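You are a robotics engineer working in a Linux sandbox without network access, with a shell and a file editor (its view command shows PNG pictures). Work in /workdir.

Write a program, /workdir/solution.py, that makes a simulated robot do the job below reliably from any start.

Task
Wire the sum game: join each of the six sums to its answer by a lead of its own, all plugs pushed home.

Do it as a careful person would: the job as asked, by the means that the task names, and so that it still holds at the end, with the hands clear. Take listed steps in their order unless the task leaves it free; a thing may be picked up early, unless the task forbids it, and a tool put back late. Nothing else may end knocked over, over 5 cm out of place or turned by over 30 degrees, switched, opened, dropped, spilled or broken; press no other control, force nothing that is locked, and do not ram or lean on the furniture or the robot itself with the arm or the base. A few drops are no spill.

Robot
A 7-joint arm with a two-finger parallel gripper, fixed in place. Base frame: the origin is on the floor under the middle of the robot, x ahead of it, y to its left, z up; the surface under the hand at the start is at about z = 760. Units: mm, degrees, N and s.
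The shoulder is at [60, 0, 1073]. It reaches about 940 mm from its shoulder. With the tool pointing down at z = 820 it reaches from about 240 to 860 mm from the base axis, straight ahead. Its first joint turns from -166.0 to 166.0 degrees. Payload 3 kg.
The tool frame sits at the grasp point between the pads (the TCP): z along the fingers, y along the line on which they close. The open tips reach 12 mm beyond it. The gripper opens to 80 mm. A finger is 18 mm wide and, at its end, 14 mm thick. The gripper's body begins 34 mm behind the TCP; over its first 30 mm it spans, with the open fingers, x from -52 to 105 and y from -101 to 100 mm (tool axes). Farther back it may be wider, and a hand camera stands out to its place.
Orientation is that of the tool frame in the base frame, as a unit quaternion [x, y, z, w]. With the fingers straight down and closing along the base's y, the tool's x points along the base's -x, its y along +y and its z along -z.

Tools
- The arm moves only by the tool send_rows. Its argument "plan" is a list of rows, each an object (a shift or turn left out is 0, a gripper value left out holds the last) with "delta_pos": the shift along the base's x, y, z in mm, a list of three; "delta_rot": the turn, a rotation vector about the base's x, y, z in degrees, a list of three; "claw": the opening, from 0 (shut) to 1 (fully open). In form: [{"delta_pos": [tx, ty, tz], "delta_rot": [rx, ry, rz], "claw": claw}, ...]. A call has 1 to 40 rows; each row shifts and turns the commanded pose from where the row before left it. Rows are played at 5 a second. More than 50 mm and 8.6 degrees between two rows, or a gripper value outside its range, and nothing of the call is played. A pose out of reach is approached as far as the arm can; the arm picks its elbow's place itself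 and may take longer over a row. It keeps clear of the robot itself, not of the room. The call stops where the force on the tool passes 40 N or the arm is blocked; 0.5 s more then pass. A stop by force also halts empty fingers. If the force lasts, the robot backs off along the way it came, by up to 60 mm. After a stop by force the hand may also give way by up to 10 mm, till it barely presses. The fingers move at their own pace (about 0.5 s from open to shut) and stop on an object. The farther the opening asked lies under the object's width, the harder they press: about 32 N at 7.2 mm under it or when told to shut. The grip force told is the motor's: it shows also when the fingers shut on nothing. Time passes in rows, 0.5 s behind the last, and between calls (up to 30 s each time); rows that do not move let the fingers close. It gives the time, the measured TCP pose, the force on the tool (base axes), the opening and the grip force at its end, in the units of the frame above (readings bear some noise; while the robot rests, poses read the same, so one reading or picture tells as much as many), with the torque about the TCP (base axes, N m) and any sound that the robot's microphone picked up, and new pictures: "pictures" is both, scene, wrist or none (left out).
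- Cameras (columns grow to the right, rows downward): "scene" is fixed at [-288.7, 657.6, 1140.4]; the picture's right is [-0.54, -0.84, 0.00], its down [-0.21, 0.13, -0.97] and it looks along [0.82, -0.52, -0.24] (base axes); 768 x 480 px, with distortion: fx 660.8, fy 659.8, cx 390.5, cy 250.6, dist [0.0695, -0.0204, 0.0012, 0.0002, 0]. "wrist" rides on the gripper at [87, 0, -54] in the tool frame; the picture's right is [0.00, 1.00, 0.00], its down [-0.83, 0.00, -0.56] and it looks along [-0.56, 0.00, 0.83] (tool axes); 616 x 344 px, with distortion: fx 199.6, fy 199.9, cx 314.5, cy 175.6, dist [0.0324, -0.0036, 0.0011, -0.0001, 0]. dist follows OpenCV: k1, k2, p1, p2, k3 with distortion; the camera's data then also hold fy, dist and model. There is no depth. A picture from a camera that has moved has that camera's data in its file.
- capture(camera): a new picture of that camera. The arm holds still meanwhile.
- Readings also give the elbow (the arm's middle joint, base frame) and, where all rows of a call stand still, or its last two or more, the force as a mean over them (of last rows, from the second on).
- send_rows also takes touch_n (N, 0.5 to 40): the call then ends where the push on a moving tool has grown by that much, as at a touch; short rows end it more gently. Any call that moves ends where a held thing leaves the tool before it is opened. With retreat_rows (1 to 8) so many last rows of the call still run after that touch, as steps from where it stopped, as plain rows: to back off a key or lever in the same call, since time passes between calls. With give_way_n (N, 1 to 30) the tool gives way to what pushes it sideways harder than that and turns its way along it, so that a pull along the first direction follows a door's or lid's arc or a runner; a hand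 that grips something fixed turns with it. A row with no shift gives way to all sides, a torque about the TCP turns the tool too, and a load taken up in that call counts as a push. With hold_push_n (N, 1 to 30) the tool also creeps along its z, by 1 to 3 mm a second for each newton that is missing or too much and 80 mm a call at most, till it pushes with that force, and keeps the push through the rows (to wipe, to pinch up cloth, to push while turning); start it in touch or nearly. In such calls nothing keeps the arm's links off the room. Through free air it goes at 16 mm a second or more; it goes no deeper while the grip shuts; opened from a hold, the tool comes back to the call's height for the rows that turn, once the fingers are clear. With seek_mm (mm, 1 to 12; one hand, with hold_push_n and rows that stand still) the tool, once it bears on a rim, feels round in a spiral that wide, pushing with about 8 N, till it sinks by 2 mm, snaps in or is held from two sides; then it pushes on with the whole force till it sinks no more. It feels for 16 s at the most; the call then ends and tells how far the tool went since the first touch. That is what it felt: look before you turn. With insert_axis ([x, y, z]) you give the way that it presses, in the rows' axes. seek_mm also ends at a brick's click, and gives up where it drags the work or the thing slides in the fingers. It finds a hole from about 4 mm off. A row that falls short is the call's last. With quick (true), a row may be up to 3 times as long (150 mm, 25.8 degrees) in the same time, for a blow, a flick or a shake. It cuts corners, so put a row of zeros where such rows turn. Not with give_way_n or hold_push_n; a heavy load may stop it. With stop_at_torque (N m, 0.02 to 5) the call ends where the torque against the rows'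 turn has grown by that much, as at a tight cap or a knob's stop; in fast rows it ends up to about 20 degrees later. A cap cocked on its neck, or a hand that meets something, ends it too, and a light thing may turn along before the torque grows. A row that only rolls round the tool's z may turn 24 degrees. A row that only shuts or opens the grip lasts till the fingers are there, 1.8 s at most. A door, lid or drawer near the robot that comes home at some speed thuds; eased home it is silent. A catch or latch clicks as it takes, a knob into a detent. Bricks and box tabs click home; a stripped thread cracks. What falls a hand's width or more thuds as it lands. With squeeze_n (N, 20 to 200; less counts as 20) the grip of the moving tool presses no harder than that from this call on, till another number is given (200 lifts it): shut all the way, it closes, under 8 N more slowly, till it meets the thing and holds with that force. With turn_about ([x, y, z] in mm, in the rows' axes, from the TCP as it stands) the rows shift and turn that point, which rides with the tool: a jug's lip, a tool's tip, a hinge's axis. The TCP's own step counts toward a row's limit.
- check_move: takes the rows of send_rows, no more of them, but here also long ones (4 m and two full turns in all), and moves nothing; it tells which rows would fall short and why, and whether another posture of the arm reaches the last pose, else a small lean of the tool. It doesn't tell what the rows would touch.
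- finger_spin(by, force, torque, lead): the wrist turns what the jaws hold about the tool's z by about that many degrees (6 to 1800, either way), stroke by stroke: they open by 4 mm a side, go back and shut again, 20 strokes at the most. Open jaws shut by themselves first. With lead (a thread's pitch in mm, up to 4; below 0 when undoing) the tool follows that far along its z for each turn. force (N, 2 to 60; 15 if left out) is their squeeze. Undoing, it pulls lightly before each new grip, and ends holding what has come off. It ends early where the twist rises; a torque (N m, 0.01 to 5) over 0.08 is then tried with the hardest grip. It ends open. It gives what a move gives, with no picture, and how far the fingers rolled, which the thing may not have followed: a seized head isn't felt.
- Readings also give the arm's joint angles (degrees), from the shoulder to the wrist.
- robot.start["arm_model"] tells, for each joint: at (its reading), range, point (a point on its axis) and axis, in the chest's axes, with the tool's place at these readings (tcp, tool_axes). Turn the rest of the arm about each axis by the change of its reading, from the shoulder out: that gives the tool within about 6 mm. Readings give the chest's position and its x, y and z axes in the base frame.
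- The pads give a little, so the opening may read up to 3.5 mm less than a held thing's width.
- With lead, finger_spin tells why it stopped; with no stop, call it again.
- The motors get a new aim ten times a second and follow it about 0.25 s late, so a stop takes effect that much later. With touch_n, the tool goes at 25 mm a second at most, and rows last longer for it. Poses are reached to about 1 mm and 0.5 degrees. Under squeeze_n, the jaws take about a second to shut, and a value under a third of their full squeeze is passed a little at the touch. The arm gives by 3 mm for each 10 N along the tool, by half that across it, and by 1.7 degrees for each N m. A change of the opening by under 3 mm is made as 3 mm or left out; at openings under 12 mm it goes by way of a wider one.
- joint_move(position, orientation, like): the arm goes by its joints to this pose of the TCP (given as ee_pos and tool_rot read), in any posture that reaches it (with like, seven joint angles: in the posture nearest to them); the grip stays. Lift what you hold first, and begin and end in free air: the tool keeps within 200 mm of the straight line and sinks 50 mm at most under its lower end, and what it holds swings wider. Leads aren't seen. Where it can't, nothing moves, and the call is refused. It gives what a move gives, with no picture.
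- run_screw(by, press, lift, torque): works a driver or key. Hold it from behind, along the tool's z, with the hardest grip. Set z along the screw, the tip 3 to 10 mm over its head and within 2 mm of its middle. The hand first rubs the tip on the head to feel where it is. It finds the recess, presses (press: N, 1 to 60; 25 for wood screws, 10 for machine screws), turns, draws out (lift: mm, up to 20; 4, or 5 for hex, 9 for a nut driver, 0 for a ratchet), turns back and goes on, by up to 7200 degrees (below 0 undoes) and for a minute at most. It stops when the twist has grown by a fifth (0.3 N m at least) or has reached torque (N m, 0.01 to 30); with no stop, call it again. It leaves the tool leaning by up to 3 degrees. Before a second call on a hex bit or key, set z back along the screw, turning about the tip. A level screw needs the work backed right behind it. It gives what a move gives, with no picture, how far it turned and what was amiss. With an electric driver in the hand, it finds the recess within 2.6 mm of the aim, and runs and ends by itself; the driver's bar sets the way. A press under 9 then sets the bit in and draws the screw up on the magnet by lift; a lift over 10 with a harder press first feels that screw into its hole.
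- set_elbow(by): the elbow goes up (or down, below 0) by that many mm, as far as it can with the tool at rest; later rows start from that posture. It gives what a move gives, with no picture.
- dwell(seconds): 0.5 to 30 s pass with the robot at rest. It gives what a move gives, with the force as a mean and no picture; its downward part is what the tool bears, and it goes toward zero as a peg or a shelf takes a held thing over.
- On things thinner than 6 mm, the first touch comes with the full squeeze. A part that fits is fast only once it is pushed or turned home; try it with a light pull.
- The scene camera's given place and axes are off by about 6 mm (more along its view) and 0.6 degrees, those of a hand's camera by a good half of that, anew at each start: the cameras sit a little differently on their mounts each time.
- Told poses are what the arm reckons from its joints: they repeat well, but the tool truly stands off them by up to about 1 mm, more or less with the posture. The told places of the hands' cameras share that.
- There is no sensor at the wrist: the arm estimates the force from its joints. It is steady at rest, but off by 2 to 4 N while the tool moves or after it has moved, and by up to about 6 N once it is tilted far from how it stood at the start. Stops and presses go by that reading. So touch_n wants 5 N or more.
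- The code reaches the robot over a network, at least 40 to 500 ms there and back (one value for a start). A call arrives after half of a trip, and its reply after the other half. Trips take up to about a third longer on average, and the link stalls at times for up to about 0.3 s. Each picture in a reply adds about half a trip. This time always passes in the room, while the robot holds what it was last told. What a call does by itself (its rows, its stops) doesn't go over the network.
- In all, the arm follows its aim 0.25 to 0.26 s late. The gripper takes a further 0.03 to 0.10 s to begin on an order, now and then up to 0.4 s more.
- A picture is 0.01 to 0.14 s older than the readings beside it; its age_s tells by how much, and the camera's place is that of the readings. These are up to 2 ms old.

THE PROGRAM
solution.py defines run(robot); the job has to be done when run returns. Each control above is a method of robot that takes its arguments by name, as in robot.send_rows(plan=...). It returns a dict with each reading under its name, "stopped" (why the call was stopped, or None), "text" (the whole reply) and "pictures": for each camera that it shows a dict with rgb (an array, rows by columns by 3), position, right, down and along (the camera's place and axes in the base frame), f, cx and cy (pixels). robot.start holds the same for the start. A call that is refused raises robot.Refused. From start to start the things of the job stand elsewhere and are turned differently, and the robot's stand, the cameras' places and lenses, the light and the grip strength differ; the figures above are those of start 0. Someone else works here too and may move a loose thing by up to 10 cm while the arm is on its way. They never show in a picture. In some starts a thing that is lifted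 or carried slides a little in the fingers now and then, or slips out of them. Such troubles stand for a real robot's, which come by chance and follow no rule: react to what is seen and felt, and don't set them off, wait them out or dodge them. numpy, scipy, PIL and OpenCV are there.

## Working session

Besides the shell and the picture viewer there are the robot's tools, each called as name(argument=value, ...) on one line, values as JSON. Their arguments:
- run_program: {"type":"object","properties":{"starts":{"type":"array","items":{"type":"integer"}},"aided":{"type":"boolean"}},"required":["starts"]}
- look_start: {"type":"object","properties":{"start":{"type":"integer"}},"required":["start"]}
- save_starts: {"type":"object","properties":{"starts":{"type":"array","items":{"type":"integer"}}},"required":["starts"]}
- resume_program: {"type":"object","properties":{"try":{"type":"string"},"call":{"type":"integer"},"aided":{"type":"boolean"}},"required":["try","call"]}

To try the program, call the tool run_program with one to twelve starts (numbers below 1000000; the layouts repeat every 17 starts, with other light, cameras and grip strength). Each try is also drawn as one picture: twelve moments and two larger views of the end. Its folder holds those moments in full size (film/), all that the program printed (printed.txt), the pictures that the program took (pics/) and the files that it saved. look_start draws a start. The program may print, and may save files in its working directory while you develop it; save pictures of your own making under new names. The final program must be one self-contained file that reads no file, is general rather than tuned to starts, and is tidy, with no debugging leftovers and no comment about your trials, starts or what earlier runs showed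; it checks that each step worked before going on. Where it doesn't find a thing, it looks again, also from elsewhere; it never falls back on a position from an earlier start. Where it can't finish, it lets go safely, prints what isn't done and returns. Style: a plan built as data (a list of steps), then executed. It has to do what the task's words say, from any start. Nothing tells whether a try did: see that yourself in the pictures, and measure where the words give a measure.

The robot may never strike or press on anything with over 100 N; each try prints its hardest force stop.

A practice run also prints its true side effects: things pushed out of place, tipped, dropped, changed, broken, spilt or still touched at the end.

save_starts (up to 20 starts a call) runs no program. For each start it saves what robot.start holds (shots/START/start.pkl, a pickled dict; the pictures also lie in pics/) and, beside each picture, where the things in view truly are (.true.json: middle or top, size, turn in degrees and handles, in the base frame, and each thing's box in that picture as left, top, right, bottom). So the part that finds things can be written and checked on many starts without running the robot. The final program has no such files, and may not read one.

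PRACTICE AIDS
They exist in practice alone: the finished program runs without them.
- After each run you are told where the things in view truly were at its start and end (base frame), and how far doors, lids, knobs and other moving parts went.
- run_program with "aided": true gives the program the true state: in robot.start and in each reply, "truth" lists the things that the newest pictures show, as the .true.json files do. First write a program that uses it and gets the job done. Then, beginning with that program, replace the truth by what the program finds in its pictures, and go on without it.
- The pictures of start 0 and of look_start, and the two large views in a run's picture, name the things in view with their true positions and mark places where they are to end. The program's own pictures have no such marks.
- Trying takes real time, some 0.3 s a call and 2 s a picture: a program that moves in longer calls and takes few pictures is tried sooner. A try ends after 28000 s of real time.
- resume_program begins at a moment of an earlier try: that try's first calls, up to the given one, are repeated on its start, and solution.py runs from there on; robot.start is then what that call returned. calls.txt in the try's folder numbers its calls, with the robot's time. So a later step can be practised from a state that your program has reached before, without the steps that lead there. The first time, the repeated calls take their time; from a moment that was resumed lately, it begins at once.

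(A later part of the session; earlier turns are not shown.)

View /workdir/v/a.png

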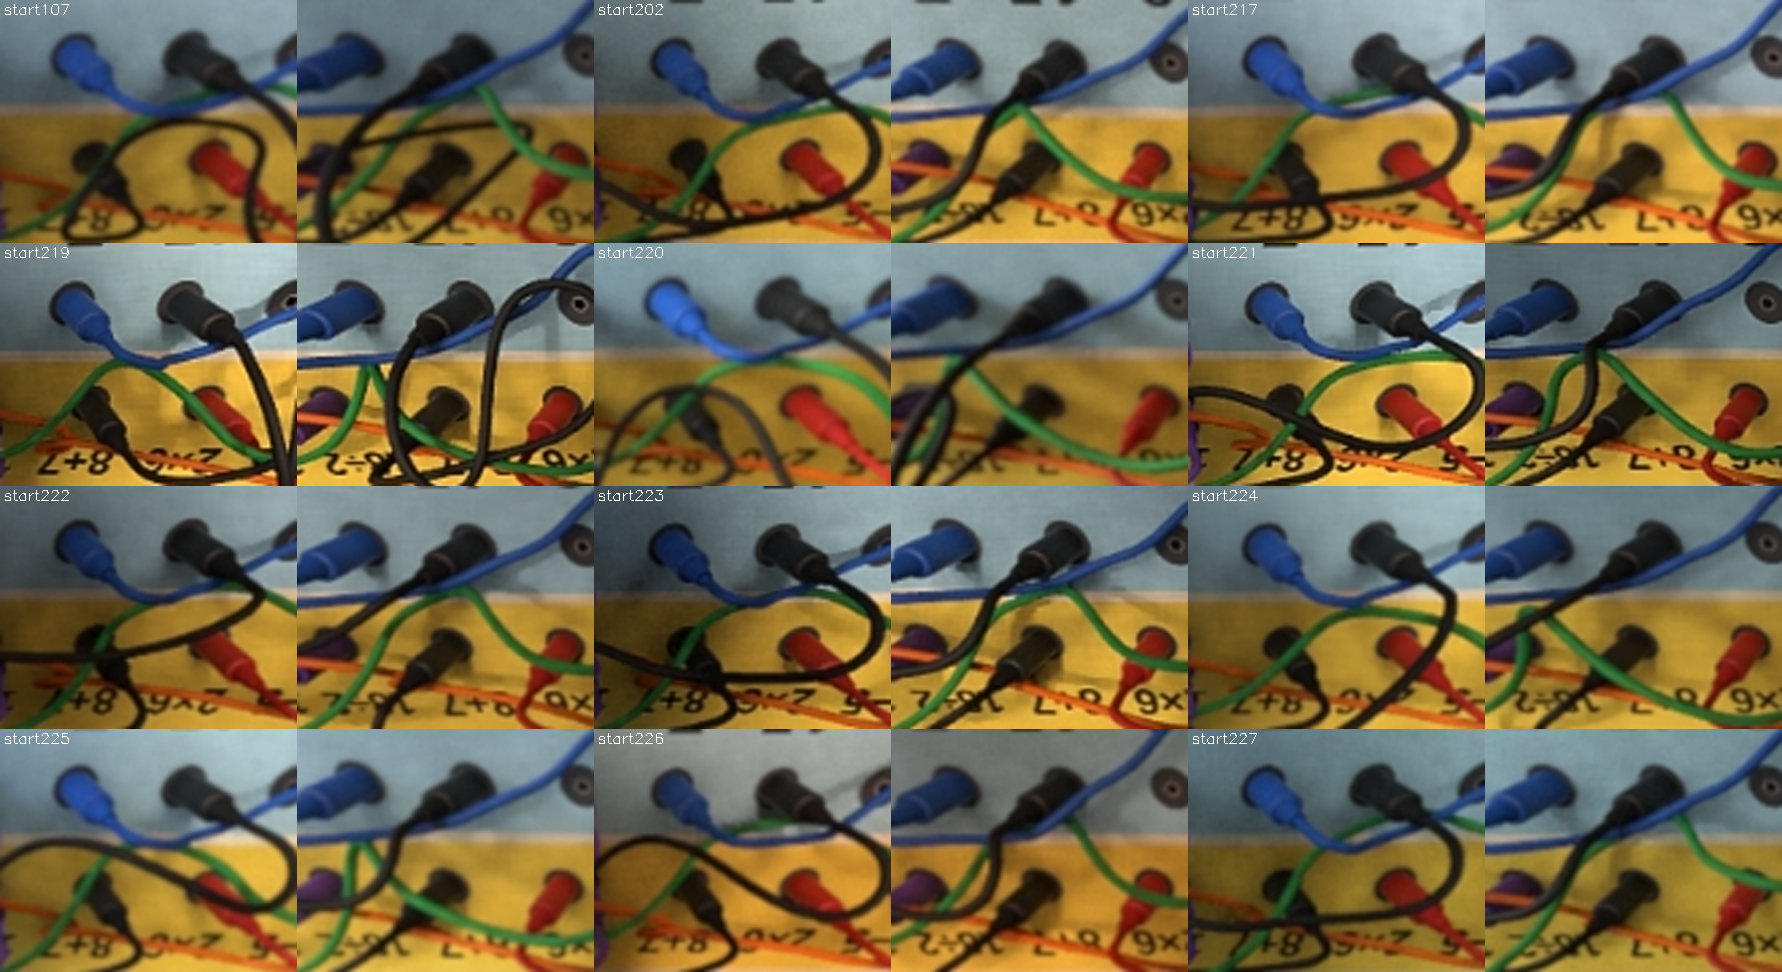

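```bash
cd /workdir && cat dev/build.sh && wc -l src/*.py && awk 'length>120' src/*.py && cat src/a_core.py src/b_box.py
```

```text
#!/bin/sh
# build.sh [extra dev files]: dev build; "final" gives the plain program
cd /workdir
if [ "$1" = final ]; then cat src/*.py > solution.py; else cat src/*.py dev/hooks.py "$@" > solution.py; fi
python3 -m py_compile solution.py && wc -l solution.py
  380 src/a_core.py
  162 src/b_box.py
   58 src/c_read.py
  236 src/d_plugs.py
  177 src/e_bench.py
  512 src/f_work.py
  112 src/g_run.py
 1637 total
"""Wire the sum game: read the sums, then join each one to its answer by a lead.

A plug lies flat but has to go in upright. It is taken by its rear with the hand
leaning, stood up in the fingers by stroking its pin along an end wall of the box,
felt into its socket and pressed home on its shoulder. Units: mm, degrees, N.
"""
import contextlib
import itertools
import operator
import re
from dataclasses import dataclass, field

import cv2
import numpy as np
from scipy import ndimage
from scipy.optimize import least_squares
from scipy.spatial import ConvexHull
from scipy.spatial.transform import Rotation

UP = np.array([0.0, 0.0, 1.0])
TABLE_Z = 760.0

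# The box, in its own frame: x towards the sums, y along the rows to the left.
BOX_HALF = np.array([74.0, 153.0])
BOX_HEIGHT = 35.5
SUMS, ANSWERS = range(6), range(6, 13)
SOCKETS = np.array([(22.0, 49.0 * (2.5 - i)) for i in range(6)]
                   + [(-22.0, 42.0 * (3 - i)) for i in range(7)])
LABELS = SOCKETS + [(31.0 if i in SUMS else -31.0, 0.0) for i in range(13)]
DISC_RADIUS = 8.0
MAT_HALF = np.array([124.0, 415.0])

# A lead: pin, body and strain relief of each plug; its cord, and how far that lies out from a socket without a pull.
PIN, BODY, RELIEF, BODY_RADIUS = 14.0, 25.0, 10.0, 6.0
CORD_RADIUS, CORD_REACH = 2.0, 208.0

# The hand, in the tool frame.
FINGERTIP, PAD_HALF = 12.0, 9.0
WRIST_BACK, WRIST_REACH = 210.0, 782.0
SHOULDER = np.array([60.0, 0.0, 1073.0])
FULL_OPENING = 80.0


class Trouble(Exception):
    """A step did not work out; it may be tried again."""


class Caught(Exception):
    """The hand cannot get free without dragging the work along; nothing more is tried."""


def unit(vector):
    vector = np.asarray(vector, float)
    return vector / np.linalg.norm(vector)


def level(heading):
    """The horizontal unit vector of a heading."""
    return np.array([np.cos(np.radians(heading)), np.sin(np.radians(heading)), 0.0])


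def heading_of(vector):
    return float(np.degrees(np.arctan2(vector[1], vector[0])))


def wrap(angle):
    return (angle + 180.0) % 360.0 - 180.0


def tool_axes(heading, tilt):
    """Tool axes with the camera towards a heading; a positive tilt lifts the camera side."""
    ahead, sin, cos = level(heading), np.sin(np.radians(tilt)), np.cos(np.radians(tilt))
    x, z = ahead * cos + UP * sin, ahead * sin - UP * cos
    return np.column_stack([x, np.cross(z, x), z])


@dataclass
class Pose:
    """A place of the TCP, with the heading of the camera side and the hand's tilt."""
    position: np.ndarray
    heading: float
    tilt: float = 0.0

    @property
    def axes(self):
        return tool_axes(self.heading, self.tilt)

    @property
    def wrist(self):
        return self.position - WRIST_BACK * self.axes[:, 2]

    @property
    def roll(self):
        """About what the last joint reads in this pose."""
        return wrap(heading_of(self.wrist - SHOULDER) + 225.0 - self.heading) - 45.0

    @property
    def unwound_heading(self):
        """The heading, counted in such a way that turning to it stays within the last joint's range."""
        return heading_of(self.wrist - SHOULDER) + 180.0 - self.roll

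    @property
    def feasible(self):
        """Within reach and within the last joint's range, and with the wrist not stretched straight."""
        outward = self.wrist - SHOULDER
        lean = self.tilt * np.cos(np.radians(self.heading - heading_of(outward)))
        return np.linalg.norm(outward) < WRIST_REACH and -195.0 < self.roll < 108.0 and lean < 16.0

    def shifted(self, shift):
        return Pose(self.position + shift, self.heading, self.tilt)


@dataclass
class Frame:
    """A level frame: its origin and the heading of its x axis."""
    origin: np.ndarray
    heading: float

    @property
    def axes(self):
        return np.array([level(self.heading), level(self.heading + 90.0)])

    def world(self, xy, height=0.0):
        return self.origin + np.asarray(xy, float) @ self.axes + height * UP

    def local(self, point):
        return (np.asarray(point, float) - self.origin) @ self.axes.T

    def lifted(self, height):
        return Frame(self.origin + height * UP, self.heading)


def fit_frame(local, world):
    """The level frame that best carries points of its own onto world points."""
    a, b = local - local.mean(0), (world - world.mean(0))[:, :2]
    heading = np.degrees(np.arctan2(np.sum(a[:, 0] * b[:, 1] - a[:, 1] * b[:, 0]), np.sum(a * b)))
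    turned = Frame(np.zeros(3), heading)
    return Frame(world.mean(0) - turned.world(local.mean(0)), heading)


class View:
    """A wrist picture with its camera. `mount` corrects the told camera pose: a shift and a turn."""

    def __init__(self, picture, reading, mount):
        self.picture = picture
        self.rgb = picture["rgb"]
        self.tcp = np.array(reading["ee_pos"], float)
        self.tool = Rotation.from_quat(reading["tool_rot"]).as_matrix()
        self.opening = reading["grip_width"]
        self.remount(mount)

    def remount(self, mount):
        told = np.column_stack([self.picture[axis] for axis in ("right", "down", "along")])
        self.position = np.asarray(self.picture["position"], float) + told @ mount[:3]
        self.axes = told @ Rotation.from_rotvec(np.radians(mount[3:6])).as_matrix()

    def project(self, points):
        """Pixels of world points; far outside the picture for points out of view."""
        x, y, z = np.moveaxis((np.asarray(points, float) - self.position) @ self.axes, -1, 0)
        z = np.maximum(z, 0.3 * np.hypot(x, y) + 1e-6)
        x, y = x / z, y / z
        k1, k2, p1, p2, k3 = self.picture["dist"]
        r2 = x * x + y * y
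        bend = np.minimum(r2, 4.0)
        gain = 1 + bend * (k1 + bend * (k2 + bend * k3))
        u = x * gain + 2 * p1 * x * y + p2 * (r2 + 2 * x * x)
        v = y * gain + p1 * (r2 + 2 * y * y) + 2 * p2 * x * y
        return np.stack([self.picture["cx"] + self.picture["f"] * u,
                         self.picture["cy"] + self.picture["fy"] * v], -1)

    def from_tool(self, points):
        return self.tcp + np.asarray(points, float) @ self.tool.T

    def clear(self):
        """1 where the picture is not covered by the fingers."""
        mask = np.ones(self.rgb.shape[:2], np.float32)
        gap = self.opening / 2
        tip = list(itertools.product((-11, 11), (gap - 1, gap + 17), (-10, 14)))
        root = list(itertools.product((-12, 14), (gap + 8, gap + 36), (-36, -22)))
        for side, part in itertools.product((-1, 1), (tip, tip[::2] + root)):
            corners = self.project(self.from_tool(np.array(part) * (1, side, 1)))
            cv2.fillConvexPoly(mask, cv2.convexHull(corners.astype(np.int32)), 0.0)
        return mask

    def sample(self, image, points):
        """An image's values at a grid of world points; 0 out of view."""
        pixels = self.project(points).astype(np.float32)
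        return cv2.remap(image.astype(np.float32), pixels[..., 0], pixels[..., 1], cv2.INTER_LINEAR)


class Sheet:
    """A grid of points on a level frame, laid out like a map: x up, y to the left."""

    def __init__(self, frame, half, step, centre=(0.0, 0.0)):
        self.frame, self.step = frame, step
        count = np.round(np.asarray(half, float) / step).astype(int)
        self.corner = np.asarray(centre, float) + count * step
        self.shape = tuple(2 * count + 1)
        self.xy = self.local(np.stack(np.indices(self.shape), -1))
        self.points = frame.world(self.xy)

    def local(self, cells):
        return self.corner - np.asarray(cells, float) * self.step

    def cells(self, xy):
        return (self.corner - np.asarray(xy, float)) / self.step


class Arm:
    """Moves the hand through poses and keeps the latest readings."""

    def __init__(self, robot):
        self.robot = robot
        self.reading = robot.start
        self.aim = self.pose
        self.mount = np.zeros(6)

    @property
    def position(self):
        return np.array(self.reading["ee_pos"], float)

    @property
    def axes(self):
        return Rotation.from_quat(self.reading["tool_rot"]).as_matrix()

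    @property
    def pose(self):
        x, y, z = self.axes.T
        return Pose(self.position, heading_of(np.cross(UP, y)) + 0.0, float(np.degrees(np.arctan2(x[2], -z[2]))))

    @property
    def opening(self):
        return self.reading["grip_width"]

    @property
    def force(self):
        return np.array(self.reading["contact_force"], float)

    @property
    def lag(self):
        """How far the hand stays above its aim. It gives by about 1 mm for each 3 N that it bears."""
        return self.position[2] - self.aim.position[2]

    def rows(self, poses, step):
        """Rows that lead through the poses, at most `step` mm each."""
        rows, last, axes = [], self.aim, self.aim.axes
        if Rotation.from_matrix(axes @ self.axes.T).magnitude() > np.radians(2.0):
            axes = self.axes
        for pose in poses:
            shift = pose.position - last.position
            turn, lean = pose.unwound_heading - last.unwound_heading, pose.tilt - last.tilt
            count = int(np.ceil(max(np.linalg.norm(shift) / step, np.hypot(turn, lean) / 8.0, 1e-6)))
            for part in np.arange(1, count + 1) / count:
                following = tool_axes(last.heading + part * turn, last.tilt + part * lean)
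                rotation = np.degrees(Rotation.from_matrix(following @ axes.T).as_rotvec())
                rotation *= min(1.0, 8.5 / (np.linalg.norm(rotation) + 1e-9))
                rows.append({"delta_pos": (shift / count).tolist(), "delta_rot": rotation.tolist()})
                axes = Rotation.from_rotvec(np.radians(rotation)).as_matrix() @ axes
            last = pose
        return rows

    def send(self, rows, **options):
        """Plays rows; True if nothing stopped them."""
        try:
            self.reading = self.robot.send_rows(plan=rows, **options)
        except self.robot.Refused as refusal:
            self.aim = self.pose
            raise Trouble(f"a move was refused: {refusal}") from refusal
        if self.reading["stopped"]:
            self.aim = self.pose
        return not self.reading["stopped"]

    def move(self, *poses, step=35.0, opening=None, **options):
        """Goes through the poses; True if it was not stopped on the way."""
        rows = self.rows(poses, step)
        if opening is not None:
            rows[0]["claw"] = opening / FULL_OPENING
        if not all(self.send(rows[first:first + 40], **options) for first in range(0, len(rows), 40)):
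            return False
        self.aim = poses[-1]
        return True

    def go(self, *poses, **options):
        """Goes through the poses in free air."""
        if not self.move(*poses, **options):
            raise Trouble(f"the arm was stopped: {self.reading['stopped']}")
        error = self.position - poses[-1].position
        self.aim = self.aim.shifted(0.5 * error)
        if np.linalg.norm(error) > 6.0:
            self.aim = self.pose
            raise Trouble("the arm fell short of a pose")

    def travel(self, goal, height, **options):
        """Goes to a goal by way of a height; wide turns are made with the hand upright."""
        start = self.aim
        first = start.shifted(UP * max(height - start.position[2], 0.0))
        last = goal.shifted(UP * max(height - goal.position[2], 0.0))
        poses = [first]
        if abs(goal.unwound_heading - start.unwound_heading) > 60.0:
            way = last.position - first.position
            poses += [Pose(first.position + 0.2 * way, start.heading, min(start.tilt, 10.0)),
                      Pose(first.position + 0.8 * way, goal.heading, min(goal.tilt, 10.0))]
        self.go(*poses, last, goal, **options)

    def swing(self, pose):
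        """Goes to a pose in free air by the joints, so that it ends with the elbow up and the upper arm untwisted."""
        posture = [heading_of(pose.wrist), 25.0, 0.0, 100.0, 0.0, 70.0, pose.roll]
        try:
            self.reading = self.robot.joint_move(position=pose.position.tolist(), like=posture,
                                                 orientation=Rotation.from_matrix(pose.axes).as_quat().tolist())
            self.aim = self.pose
        except self.robot.Refused:
            self.go(pose)

    def untwist(self):
        if abs(self.reading["joint angles"][2]) > 50.0:
            self.swing(self.pose)

    def lower(self, depth, force, step=1.5):
        """Lowers the hand till it meets a force; True if it did."""
        return not self.move(self.aim.shifted(-UP * depth), step=step, touch_n=force)

    def settle(self, pose):
        """Goes to a pose nearby, and corrects what it is off to the side."""
        for _ in range(3):
            self.go(pose, step=6.0)
            if np.linalg.norm((self.position - pose.position)[:2]) < 0.35:
                break

    def sink(self, depth):
        """Lowers the aim, whatever the hand bears on."""
        self.move(self.aim.shifted(-UP * depth), step=2.0)

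    def touch(self, depth):
        """Lowers the hand by single millimetres till it bears lightly on something; True if it does."""
        for _ in range(depth):
            if self.lag < 1.6:
                self.sink(1.0)
        return self.lag >= 1.6

    def push(self, force, floor, slant=0.2):
        """Pushes straight down till it bears a force or reaches a floor, then eases off; returns the height reached.

        The loaded arm creeps away from its base, which would jam a pin; `slant` and the felt side force undo that.
        """
        start, idle, aside = self.aim, self.force, np.zeros(3)
        inward = -unit(start.position * (1, 1, 0))
        for _ in range(14):
            load = self.force - idle
            if load[2] > force - 2.0 or self.position[2] < floor:
                break
            lag = self.lag + min((force - load[2]) / 2.4, 3.5)
            aside += 0.08 * load * (1, 1, 0)
            self.move(start.shifted(aside + inward * slant * lag + UP * (self.position[2] - start.position[2] - lag)),
                      step=2.0)
        height = self.position[2]
        self.move(start.shifted(UP * (height - start.position[2])), step=2.5)
        return height

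    def lift(self, height, **options):
        self.go(self.aim.shifted(UP * height), step=12.0, **options)

    def grip(self, opening, **options):
        self.send([{"claw": opening / FULL_OPENING}, {}], **options)

    def look(self):
        self.reading = self.robot.dwell(seconds=0.5)
        picture = self.robot.capture(camera="wrist")["pictures"]["wrist"]
        return View(picture, self.reading, self.mount)


def viewpoint(target, heading, distance, tilt=25.0):
    """A pose within reach whose camera looks at a point from a distance, well clear of the fingers."""
    in_tool = np.array([87.0, 0.0, -54.0]) + distance * unit([-0.42, 0.0, 0.91])
    for lean in np.arange(tilt, -11.0, -5.0):
        pose = Pose(np.asarray(target, float) - tool_axes(heading, lean) @ in_tool, heading, lean)
        if pose.feasible:
            return pose
    outward = pose.wrist - SHOULDER
    return pose.shifted(unit(outward) * min(WRIST_REACH - np.linalg.norm(outward), 0.0))


# ---------------------------------------------------------------- seeing the box

def spot_box(view, top_z):
    """A rough frame of the box's top from its yellow and blue halves, or None."""
    red, green, blue = np.moveaxis(view.rgb.astype(np.float32), -1, 0)
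    yellow = 3 * (np.minimum(red, green) - blue) / (red + green + blue + 30)
    under = np.append(view.position[:2], top_z)
    sheet = Sheet(Frame(under, 0.0), (520, 520), 4.0)
    seen = view.sample(yellow * view.clear(), sheet.points)
    pattern = Sheet(Frame(np.zeros(3), 0.0), (200, 200), 4.0)
    best, found = 0.45, None
    for heading in range(0, 360, 4):
        x, y = np.moveaxis(Frame(np.zeros(3), heading).local(pattern.points), -1, 0)
        inside = (abs(x) < BOX_HALF[0]) & (abs(y) < BOX_HALF[1])
        around = (x > -BOX_HALF[0] - 30) & (x < BOX_HALF[0]) & (abs(y) < BOX_HALF[1] + 30)
        shape = np.where(inside, np.where(x > 0, 0.8, -0.35), 0.0)
        shape = np.where(around, shape - shape[around].mean(), 0.0).astype(np.float32)
        area = (around / around.sum()).astype(np.float32)
        spread = cv2.filter2D(seen ** 2, -1, area) - cv2.filter2D(seen, -1, area) ** 2
        score = cv2.filter2D(seen, -1, shape / around.sum()) / shape[around].std() / np.sqrt(spread + 0.02)
        cell = np.unravel_index(score.argmax(), score.shape)
        if score[cell] > best:
            best, found = score[cell], Frame(sheet.points[cell], float(heading))
    return found


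def ink(view, sheet):
    """How much darker than its surroundings each point of a sheet is, and where it is in view."""
    valid = ndimage.binary_erosion(view.sample(view.clear(), sheet.points) > 0.99, iterations=2, border_value=1)
    light = view.sample(view.rgb.max(-1), sheet.points)
    size = int(22 / sheet.step) | 1
    paper = cv2.morphologyEx(cv2.GaussianBlur(light, (0, 0), 1 / sheet.step), cv2.MORPH_CLOSE,
                             np.ones((size, size), np.uint8))
    return np.where(valid, np.clip(1 - light / (paper + 1), 0, 1), 0).astype(np.float32), valid


def top_sheet(box, margin=0.0):
    return Sheet(box, BOX_HALF + margin, 0.5)


def cut(image, sheet, xy, half):
    """The part of a sheet's image round a point."""
    (row, column), (rows, columns) = np.round(sheet.cells(xy)).astype(int), np.round(np.divide(half, sheet.step))
    return image[row - int(rows):row + int(rows) + 1, column - int(columns):column + int(columns) + 1]


def fit_disc(view, centre, slack=1.2):
    """The middle of the socket disc near a point; None if little of its rim shows or its radius is off by `slack`."""
    light, clear = view.rgb.max(-1), view.clear()
    spokes = np.array([level(angle) for angle in range(0, 360, 9)])
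    radii = np.arange(4.5, DISC_RADIUS + slack + 2.3, 0.125)
    for _ in range(3):
        points = centre + spokes[:, None] * radii[:, None]
        profile = ndimage.gaussian_filter1d(view.sample(light, points), 3, axis=1)
        rise = np.gradient(profile, axis=1)
        radius = radii[rise.argmax(1)]
        good = ((profile[:, -1] > 1.5 * profile.min(1)) & (view.sample(clear, points).min(1) > 0.99)
                & (radius > radii[0]) & (radius < radii[-1]))
        if good.sum() < 22:
            return None
        rim = spokes[good, :2] * radius[good, None]
        fit = least_squares(lambda c: np.append(np.linalg.norm(rim - c[:2], axis=1) - c[2],
                                                0.5 * (c[2] - DISC_RADIUS)),
                            (0, 0, np.median(radius[good])), loss="cauchy", f_scale=0.25)
        centre = centre + np.append(fit.x[:2], 0.0)
    return centre if np.sum(abs(fit.fun[:-1]) < 0.5) >= 22 and abs(fit.x[2] - DISC_RADIUS) < slack else None


def find_discs(view, box, reach=16.0):
    """The middles of the socket discs that show near where `box` has them, by socket."""
    sheet = Sheet(box, BOX_HALF + 10, 1.0)
    dark, _ = ink(view, sheet)
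    radius = np.hypot(*np.mgrid[-12:13, -12:13])
    ring, halo = (radius > 3.5) & (radius < 7.5), (radius > 9) & (radius < 12)
    score = cv2.filter2D(dark, -1, (ring / ring.sum() - halo / halo.sum()).astype(np.float32))
    found = {}
    for index, socket in enumerate(SOCKETS):
        near = np.where(np.linalg.norm(sheet.xy - socket, axis=-1) < reach, score, 0)
        if near.max() > 0.22:
            centre = fit_disc(view, sheet.points[np.unravel_index(near.argmax(), near.shape)], 2.6)
            if centre is not None:
                found[index] = centre
    return found


def place_box(view, top_z, least):
    """A frame of the box from one view, if at least so many of its sockets show; else None."""
    box = spot_box(view, top_z)
    discs = find_discs(view, box) if box else {}
    return fit_frame(SOCKETS[list(discs)], np.array(list(discs.values()))) if len(discs) >= least else None


def calibrate(views, box):
    """The camera's mount, the box's frame and the pixel error that remains, from the discs in several views."""
    sightings = []
    for view in views:
        discs = find_discs(view, box)
        if len(discs) >= 4:
            sightings.append((view, SOCKETS[list(discs)], view.project(list(discs.values()))))
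    if len(sightings) < len(views) - 2:
        raise Trouble("the sockets do not show well enough")

    def errors(x):
        frame = Frame(x[6:9], x[9])
        for view, _, _ in sightings:
            view.remount(x[:6])
        misses = [(view.project(frame.world(sockets)) - pixels).ravel() for view, sockets, pixels in sightings]
        return np.concatenate(misses + [x[:3] / 10, x[3:6] / 1.5])

    fit = least_squares(errors, np.r_[np.zeros(6), box.origin, box.heading], loss="soft_l1", f_scale=0.5)
    for view in views:
        view.remount(fit.x[:6])
    return fit.x[:6], Frame(fit.x[6:9], fit.x[9]), float(np.sqrt(np.mean(fit.fun ** 2)))


def map_top(views, box):
    """The print on the box's top, blended from the views that show each part best."""
    total, weights = 0.0, 1e-9
    for view in views:
        discs = find_discs(view, box)
        if len(discs) < 4:
            continue
        sheet = top_sheet(fit_frame(SOCKETS[list(discs)], np.array(list(discs.values()))))
        dark, valid = ink(view, sheet)
        rays = view.position - sheet.points
        sharpness = (100 * rays[..., 2] / np.sum(rays ** 2, -1)) ** 4
        inside = np.clip(ndimage.distance_transform_edt(valid) * sheet.step / 12 - 0.3, 0, 1)
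        total, weights = total + inside * sharpness * dark, weights + inside * sharpness
    return (total / weights).astype(np.float32)


def track_box(view, box, top, reach=14.0):
    """The box's frame from the labels and discs that show within `reach` of `box`; None if they do not fit."""
    marks = np.vstack([SOCKETS, LABELS])
    pattern = top_sheet(box)
    for search in (reach, 4.0):
        sheet = top_sheet(box, 30.0)
        dark, valid = ink(view, sheet)
        used, places, labels_in_view = [], [], 0
        for index, mark in enumerate(marks):
            half = np.array([11.0, 11.0 if index < len(SOCKETS) else 20.0])
            if cut(valid, sheet, mark, half).mean() < 0.85:
                continue
            labels_in_view += index >= len(SOCKETS)
            score = cv2.matchTemplate(cut(dark, sheet, mark, half + search), cut(top, pattern, mark, half),
                                      cv2.TM_CCOEFF_NORMED)
            if score.max() > 0.7:
                peak = ndimage.center_of_mass(np.clip(score - score.max() + 0.04, 0, None))
                used.append(index)
                places.append(box.world(mark + search - np.array(peak) * sheet.step))
        if len(used) < 4:
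            return None
        local, places, used = marks[used], np.array(places), np.array(used)
        guesses = [fit_frame(local[list(pair)], places[list(pair)])
                   for pair in itertools.combinations(range(len(used)), 2)]
        agree = max((np.linalg.norm(guess.world(local) - places, axis=1) < 1.5 for guess in guesses), key=np.sum)
        if agree.sum() < 4 or np.sum(used[agree] >= len(SOCKETS)) < max(2, 0.5 * labels_in_view):
            return None
        box = fit_frame(local[agree], places[agree])
    return box
```

```bash
cd /workdir && cat src/c_read.py src/d_plugs.py
```

```text
# ---------------------------------------------------------------- reading the sums

GLYPHS = "0123456789+-*/"
FONT = np.array([[" .:+#".index(shade) for shade in row] for row in (
    "  :##:   .:#+    .+##+.  :+##+.    .++.  +####+   :##+. .######: :+##+.  .+##+                                  ",
    " :####: .+###   .##++##..##+##+    +##. .##::::  :#++#+ .++++##:.##:+##..##++#+    ..                      ..   ",
    " ##..## :::##   .+:  ##..+: .#+   :###. .#+     .##. ..     .##.:#+ .##.:#+  ##.   ++           .+:  :+.   ::   ",
    ".#+  :#.  .##       .##.    :#+  .+++#. .##:::  .#+.:.      +#: .##..##.:#:  +#:  .#+            +#::#+    ..   ",
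    ".#:  :#:  .##       +#+   .+##.  ++.+#. .#####+ :#####+    .#+   :####: .##..##:.:+##+:.:+++++:.  +##+  ::+++::.",
    ".#:  :#:  .##     .+#+.   .+##: :#: +#:  :: .##::##..##:   +#.  .+#++#+. +#####::######::+###++.  :##+  :++++++:",
    ".#+  :#.  .##    .##+       .##.+#++##+.     :#::#+  :#:  .##   :#+  +#:  .:.+#. ..##.           :#++#:   ....  ",
    " ##. ##   .##    +#+    :+. .##.:######:.:.  +#:.##  +#:  :#+   +#:  +#: .. .##.   ++           .++. ++.   ::   ",
    " :####: .:+##::.:##++::.:##++#+    .+#: .##++##. +#++##.  +#:   :##::##..##++#:    ::            .    .    :.   ",
    "  :##:  :+###++.:#####+. :+##+.     :+.  :+##+.   +##+.   +#.    :+##+.  .+##:                                  ",
)], np.float32).reshape(10, len(GLYPHS), 8).transpose(1, 0, 2).copy()
OPERATIONS = {"+": operator.add, "-": operator.sub, "*": operator.mul, "/": operator.truediv}


def read_label(patch):
    """The likely texts of a patch of print, best first. All glyphs are equally wide."""
    patch = cv2.GaussianBlur(patch, (0, 0), 0.7)
    patch = np.clip((patch - np.median(patch)) / (np.percentile(patch, 98) - np.median(patch) + 1e-6), 0, 1)
    rows, columns = np.nonzero(patch > 0.5)
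    height, width = np.ptp(rows) + 1.0, np.ptp(columns) + 1.0
    count = int(np.clip(round((width / height + 0.1) / 0.79), 1, 5))
    pitch, choices = (width + 0.1 * height) / count, []
    for place in range(count):
        scores = np.zeros(len(GLYPHS))
        for down, right in itertools.product((-1.0, -0.5, 0.0), (-2.5, -1.5, -0.5, 0.5, 1.5)):
            grid = np.meshgrid(rows.min() + down + height * np.linspace(0, 1, 40),
                               columns.min() + right - 0.05 * height + pitch * (place + np.linspace(0, 1, 32)),
                               indexing="ij")
            cell = cv2.resize(ndimage.map_coordinates(patch, grid, order=1), (8, 10), interpolation=cv2.INTER_AREA)
            scores = np.maximum(scores, [cv2.matchTemplate(cell, glyph, cv2.TM_CCOEFF_NORMED)[0, 0] for glyph in FONT])
        choices.append([(score, glyph) for score, glyph in zip(scores, GLYPHS) if score >= scores.max() - 0.05])
    readings = sorted(itertools.product(*choices), key=lambda glyphs: -sum(score for score, _ in glyphs))
    return ["".join(glyph for _, glyph in glyphs) for glyphs in readings]


def value_of(text):
    terms = re.fullmatch(r"(\d+)(?:(\D)([1-9]\d*))?", text)
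    return terms and (OPERATIONS[terms[2]](int(terms[1]), int(terms[3])) if terms[2] else int(terms[1]))


def read_pairs(top, box):
    """For each sum its text, its socket and the socket of its answer."""
    sheet = top_sheet(box)
    texts = [read_label(cut(top, sheet, LABELS[i], (13, 23 if i in SUMS else 19))) for i in range(len(SOCKETS))]
    answers = {int(texts[i][0]): i for i in ANSWERS if texts[i][0].isdigit()}
    pairs = []
    for index in SUMS:
        text = next((text for text in texts[index] if value_of(text) in answers), None)
        if text is None:
            raise Trouble(f"the sum read as {texts[index][0]} has no answer on the box")
        pairs.append((f"{text}={value_of(text):g}", index, answers.pop(value_of(text))))
    return pairs


# ---------------------------------------------------------------- seeing the mat and the plugs

def tint_of(rgb, white):
    """Colour without brightness: the logarithms of red and of blue over green, 0 for the mat's white."""
    red, green, blue = np.moveaxis(np.log(np.asarray(rgb, np.float32) / white * white.mean() + 4), -1, 0)
    return np.stack([red - green, blue - green], -1).astype(np.float32)


def is_grey(tint):
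    return np.linalg.norm(tint) < 0.3


def find_mat(views, box):
    """The frame of the mat under the box, and its colour."""
    floor = box.lifted(-BOX_HEIGHT)
    sheet = Sheet(floor, (300, 600), 3.0)
    shown = [view.sample(view.clear() * (1 - box_outline(view, box)), sheet.points) > 0.99 for view in views]
    colours = [view.sample(view.rgb, sheet.points) for view in views]
    beside = (abs(sheet.xy[..., 0]) < 60) & (abs(abs(sheet.xy[..., 1]) - 260) < 80)
    white = np.median(np.vstack([rgb[valid & beside] for rgb, valid in zip(colours, shown)]), 0)
    votes = [valid * np.where(np.linalg.norm(tint_of(rgb, white), axis=-1) < 0.15, 1.0, -1.0)
             for rgb, valid in zip(colours, shown)]
    vote = np.clip(np.sum(votes, 0), -1, 1).astype(np.float32)
    pattern, best, found = Sheet(Frame(np.zeros(3), 0.0), (300, 500), 3.0), -np.inf, None
    for turn in range(-30, 31, 2):
        beyond = np.max(abs(Frame(np.zeros(3), turn).local(pattern.points)) - MAT_HALF, -1)
        rim = np.where(abs(beyond) < 20, -np.sign(beyond), 0).astype(np.float32)
        score = cv2.filter2D(vote, -1, rim, borderType=cv2.BORDER_CONSTANT)
        if score.max() > best:
            best = score.max()
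            found = Frame(sheet.points[np.unravel_index(score.argmax(), score.shape)], box.heading + turn)
    return found, white


def box_outline(view, box):
    """1 where the picture shows the box."""
    corners = np.array([(1, 1), (1, -1), (-1, -1), (-1, 1), (1, 1)]) * (BOX_HALF + 2)
    edge = np.vstack([np.linspace(a, b, 20) for a, b in zip(corners, corners[1:])])
    mask = np.zeros(view.rgb.shape[:2], np.float32)
    for height in (0.0, -BOX_HEIGHT / 2, -BOX_HEIGHT):
        cv2.fillPoly(mask, [view.project(box.world(edge, height)).astype(np.int32)], 1.0)
    return mask


def likeness(view, white, tint=None):
    """From 0 to 1, how much each pixel looks like a lead of this tint, or like any lead on the mat."""
    rgb = cv2.GaussianBlur(view.rgb.astype(np.float32), (0, 0), 0.6)
    seen, light = tint_of(rgb, white), (rgb / white).max(-1)
    strength = np.linalg.norm(seen, axis=-1)
    paper = cv2.morphologyEx(cv2.GaussianBlur(light, (0, 0), 2), cv2.MORPH_CLOSE, np.ones((35, 35), np.uint8))
    dark = np.clip((0.75 - light / (paper + 0.01)) / 0.4, 0, 1)
    if tint is None:
        return np.maximum(dark, np.clip(strength / 0.4 - 0.3, 0, 1))
    if is_grey(tint):
        return dark * np.clip((0.45 - strength) / 0.2, 0, 1)
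    along = seen @ tint / (tint @ tint)
    across = abs(seen @ np.array([-tint[1], tint[0]])) / (tint @ tint)
    return (np.clip(along / 0.6 - 0.2, 0, 1) * np.clip((0.35 * along + 0.05 - across) / 0.12, 0, 1)).astype(np.float32)


def widened(alike):
    """Solid patches grown by a pixel: against a coloured ground their edges take on another tint."""
    cross = cv2.getStructuringElement(cv2.MORPH_CROSS, (3, 3))
    return np.maximum(alike, cv2.dilate(cv2.erode(alike, cross), cross, iterations=2))


@dataclass
class Plug:
    """A plug: the middle of its body's front face, and the way its pin points."""
    front: np.ndarray
    axis: np.ndarray
    score: float = 0.0

    @property
    def heading(self):
        return heading_of(self.axis)

    def at(self, back):
        return self.front - np.multiply.outer(back, self.axis)

    def distance(self, points):
        """How far points are from the plug's axis, seen from above."""
        back = np.clip((self.front - points) @ self.axis, -PIN, BODY + RELIEF)
        return np.linalg.norm((points - self.at(back))[..., :2], axis=-1)

    def in_tool(self, position, axes):
        return Plug((self.front - position) @ axes, self.axis @ axes, self.score)

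    def from_tool(self, position, axes):
        return Plug(position + axes @ self.front, axes @ self.axis, self.score)


def spot_plugs(view, alike, sheet, least=0.65):
    """The plugs that lie in a sheet's plane, roughly placed, best first."""
    seen = view.sample(alike * view.clear(), sheet.points)
    pattern, scores = Sheet(Frame(np.zeros(3), 0.0), (42, 42), sheet.step), []
    headings = np.arange(0, 360, 10)
    for heading in headings:
        ahead, aside = np.moveaxis(Frame(np.zeros(3), heading).local(pattern.points), -1, 0)
        back, aside = BODY / 2 - ahead, abs(aside)
        radius = np.interp(back, (BODY, BODY + 0.1, BODY + RELIEF, BODY + RELIEF + 5), (6.0, 4.2, 2.5, 2.0))
        parts = ((1.0, (back > 0) & (back < BODY) & (aside < 5.5)),
                 (0.25, (back > BODY) & (back < BODY + RELIEF + 14) & (aside < radius)),
                 (-0.7, (back > 0) & (back < BODY + RELIEF + 8) & (aside > radius + 2) & (aside < radius + 8)),
                 (-0.55, (back < -3) & (back > -22) & (aside < 6)))
        shape = sum(weight * part / part.sum() for weight, part in parts)
        scores.append(cv2.filter2D(seen, -1, shape.astype(np.float32)))
    best, plugs = np.max(scores, 0), []
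    while best.max() > least:
        cell = np.unravel_index(best.argmax(), best.shape)
        axis = level(sheet.frame.heading + headings[np.argmax([score[cell] for score in scores])])
        plugs.append(Plug(sheet.points[cell] + axis * BODY / 2, axis, float(best[cell])))
        offset = sheet.points - sheet.points[cell]
        best[np.linalg.norm(offset - np.clip(offset @ axis, -22, 15)[..., None] * axis, axis=-1) < 11] = 0
    return plugs


def spot_cord(view, alike, any_lead, sheet):
    """The bits of a cord that lie in a sheet's plane with room for the fingers, each as a plug in its place."""
    own, others = (view.sample(image * view.clear(), sheet.points) for image in (alike, any_lead))
    pattern, bits = Sheet(Frame(np.zeros(3), 0.0), (27, 27), sheet.step), []
    for heading in range(0, 180, 10):
        ahead, aside = np.moveaxis(abs(Frame(np.zeros(3), heading).local(pattern.points)), -1, 0)
        line, flanks = (ahead < 11) & (aside < 1.5), (ahead < 11) & (aside > 5.5) & (aside < 23)
        cord, clutter = (cv2.filter2D(seen, -1, part / part.sum()) for seen, part in ((own, line), (others, flanks)))
        axis, free = level(sheet.frame.heading + heading), (cord > 0.35) & (clutter < 0.04)
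        bits += [Plug(point + UP * (BODY_RADIUS - CORD_RADIUS) + axis * BODY / 2, axis, score)
                 for point, score in zip(sheet.points[free], cord[free])]
    return bits


def silhouette(view, plug, pixels):
    """From 0 to 1, how much of each pixel the plug's body and relief cover."""
    first = unit(np.cross(plug.axis, view.position - plug.front))
    angles = np.linspace(0, 2 * np.pi, 24, endpoint=False)[:, None]
    ring = np.cos(angles) * first + np.sin(angles) * np.cross(plug.axis, first)
    distance = np.inf
    for part in (((0, BODY_RADIUS), (BODY, BODY_RADIUS)), ((BODY, 4.2), (BODY + RELIEF, 2.5))):
        points = view.project(np.vstack([plug.at(back) + radius * ring for back, radius in part]))
        sides = ConvexHull(points).equations
        distance = np.minimum(distance, np.max(pixels @ sides[:, :2].T + sides[:, 2], -1))
    return 0.5 - 0.5 * np.tanh(distance / 1.2)


def fit_plug(view, alike, model, spreads, longest=BODY + RELIEF):
    """The plug `model(x)` whose outline fits best; x starts at 0 and stays within about `spreads`."""
    spreads, x = np.asarray(spreads, float), np.zeros(len(spreads))
    clear = view.clear()
    for margin in (7, 4):
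        plug = model(x)
        mask = np.zeros(alike.shape, np.uint8)
        ends = view.project(plug.at(np.array([0.0, longest - BODY_RADIUS]))).round().astype(int)
        radius = BODY_RADIUS * view.picture["f"] / ((plug.front - view.position) @ view.axes[:, 2])
        thickness = int(np.clip(2 * (radius + margin), 1, 99))
        cv2.line(mask, tuple(map(int, ends[0])), tuple(map(int, ends[1])), 1, thickness)
        rows, columns = np.nonzero(mask * clear)
        if len(rows) < 60:
            return plug
        pixels, seen = np.column_stack([columns, rows]).astype(float), alike[rows, columns]
        x = least_squares(lambda x: np.append(silhouette(view, model(x), pixels) - seen, x / spreads), x,
                          loss="soft_l1", f_scale=0.4, max_nfev=25).x
    plug = model(x)
    cover = silhouette(view, plug, pixels)
    plug.score = float(np.minimum(cover, seen).sum() / (np.maximum(cover, seen).sum() + 1e-6))
    return plug


def fit_lying(view, alike, rough):
    return fit_plug(view, alike, lambda x: Plug(rough.front + np.append(x[:2], 0.0), level(rough.heading + x[2])),
                    (5, 5, 10))


def bare_paper(view, box, top):
    """Two maps of the box's top: where blank paper is in view, and where that shows the paper's own colour."""
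    sheet = top_sheet(box)
    blank = (ndimage.maximum_filter(top, 7) < 0.25) & (view.sample(view.clear(), sheet.points) > 0.99)
    rgb, bare = view.sample(view.rgb, sheet.points), np.zeros(sheet.shape, bool)
    for half in (blank & (sheet.xy[..., 0] > 0), blank & (sheet.xy[..., 0] <= 0)):
        if half.any():
            seen, paper = rgb[half], np.median(rgb[half], 0) + 1
            bare[half] = (np.linalg.norm(tint_of(seen, paper), axis=-1) < 0.22) & (seen[:, 1] > 0.65 * paper[1])
    return blank, bare


def see_through(views, box, top):
    """For each socket, the share of the paper that a plug in it would hide that shows bare, over all the views."""
    sheet, counts = top_sheet(box), np.zeros((len(SOCKETS), 2))
    for view in views:
        maps = bare_paper(view, box, top)
        for index, socket in enumerate(box.world(SOCKETS)):
            across = unit(np.cross(UP, view.position - socket)) * np.linspace(-3.5, 3.5, 5)[:, None, None]
            rays = socket + np.linspace(6, BODY, 12)[:, None] * UP + across - view.position
            behind = view.position + rays * (socket[2] - view.position[2]) / rays[..., 2:]
            cells = np.moveaxis(sheet.cells(box.local(behind)), -1, 0)
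            counts[index] += [ndimage.map_coordinates(image, cells, order=0).sum() for image in maps]
    return counts[:, 1] / (counts[:, 0] + 10)


def fit_held(view, alike, held):
    """The plug between the pads, taken to have slid along its axis since it was `held` there (tool frame)."""
    def model(x, slide):
        return Plug(held.at(x[1] + slide) + (0.0, x[0], 0.0), held.axis).from_tool(view.tcp, view.tool)

    fits = [fit_plug(view, alike, lambda x: model(x, slide), (2.0, 4.0), longest=BODY - 6) for slide in (-5, 0, 5)]
    return max(fits, key=lambda plug: plug.score).in_tool(view.tcp, view.tool)


def fit_rim(view, front):
    """The middle of an upright plug's front at a known height, from the edge of its rim towards the camera."""
    spokes = np.array([level(heading_of(view.position - front) + angle) for angle in range(-80, 81, 8)])
    steps = np.linspace(-3.5, 3.5, 29)
    for _ in range(5):
        points = front + BODY_RADIUS * spokes
        rim = view.project(points)
        tangents = view.project(points + 0.1 * np.cross(UP, spokes)) - rim
        normals = tangents[:, ::-1] * (1, -1) / np.linalg.norm(tangents, axis=1, keepdims=True)
        normals *= np.sign(np.sum(normals * (view.project(points + spokes) - rim), 1, keepdims=True))
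        pixels = (rim[:, None] + normals[:, None] * steps[:, None]).astype(np.float32)
        colours = cv2.remap(view.rgb.astype(np.float32), pixels[..., 0], pixels[..., 1], cv2.INTER_CUBIC)
        outside = colours[:, -5:].mean(1, keepdims=True)
        contrast = colours[:, :5].mean(1, keepdims=True) - outside
        inside = np.sum((colours - outside) * contrast, -1) / (np.sum(contrast ** 2, -1) + 1)
        offsets = (np.clip(inside, -0.1, 1.1).mean(1) - 0.5) * np.ptp(steps)
        weights = np.clip(np.linalg.norm(contrast[:, 0], axis=1) / 40, 0, 1)
        slopes = np.stack([np.sum((view.project(points + way) - rim) * normals, 1) for way in np.eye(3)[:2]], 1)
        fit = least_squares(lambda x: weights * (slopes @ x - offsets), (0, 0), loss="soft_l1", f_scale=0.3)
        front = front + np.append(fit.x, 0.0)
    return front


def tint_of_plug(view, white, plug):
    across = np.cross(UP, plug.axis) * np.linspace(-3, 3, 5)[:, None, None]
    rgb = view.sample(view.rgb, plug.at(np.linspace(4, BODY - 4, 9)) + across)
    return np.median(tint_of(rgb, white).reshape(-1, 2), 0)
```

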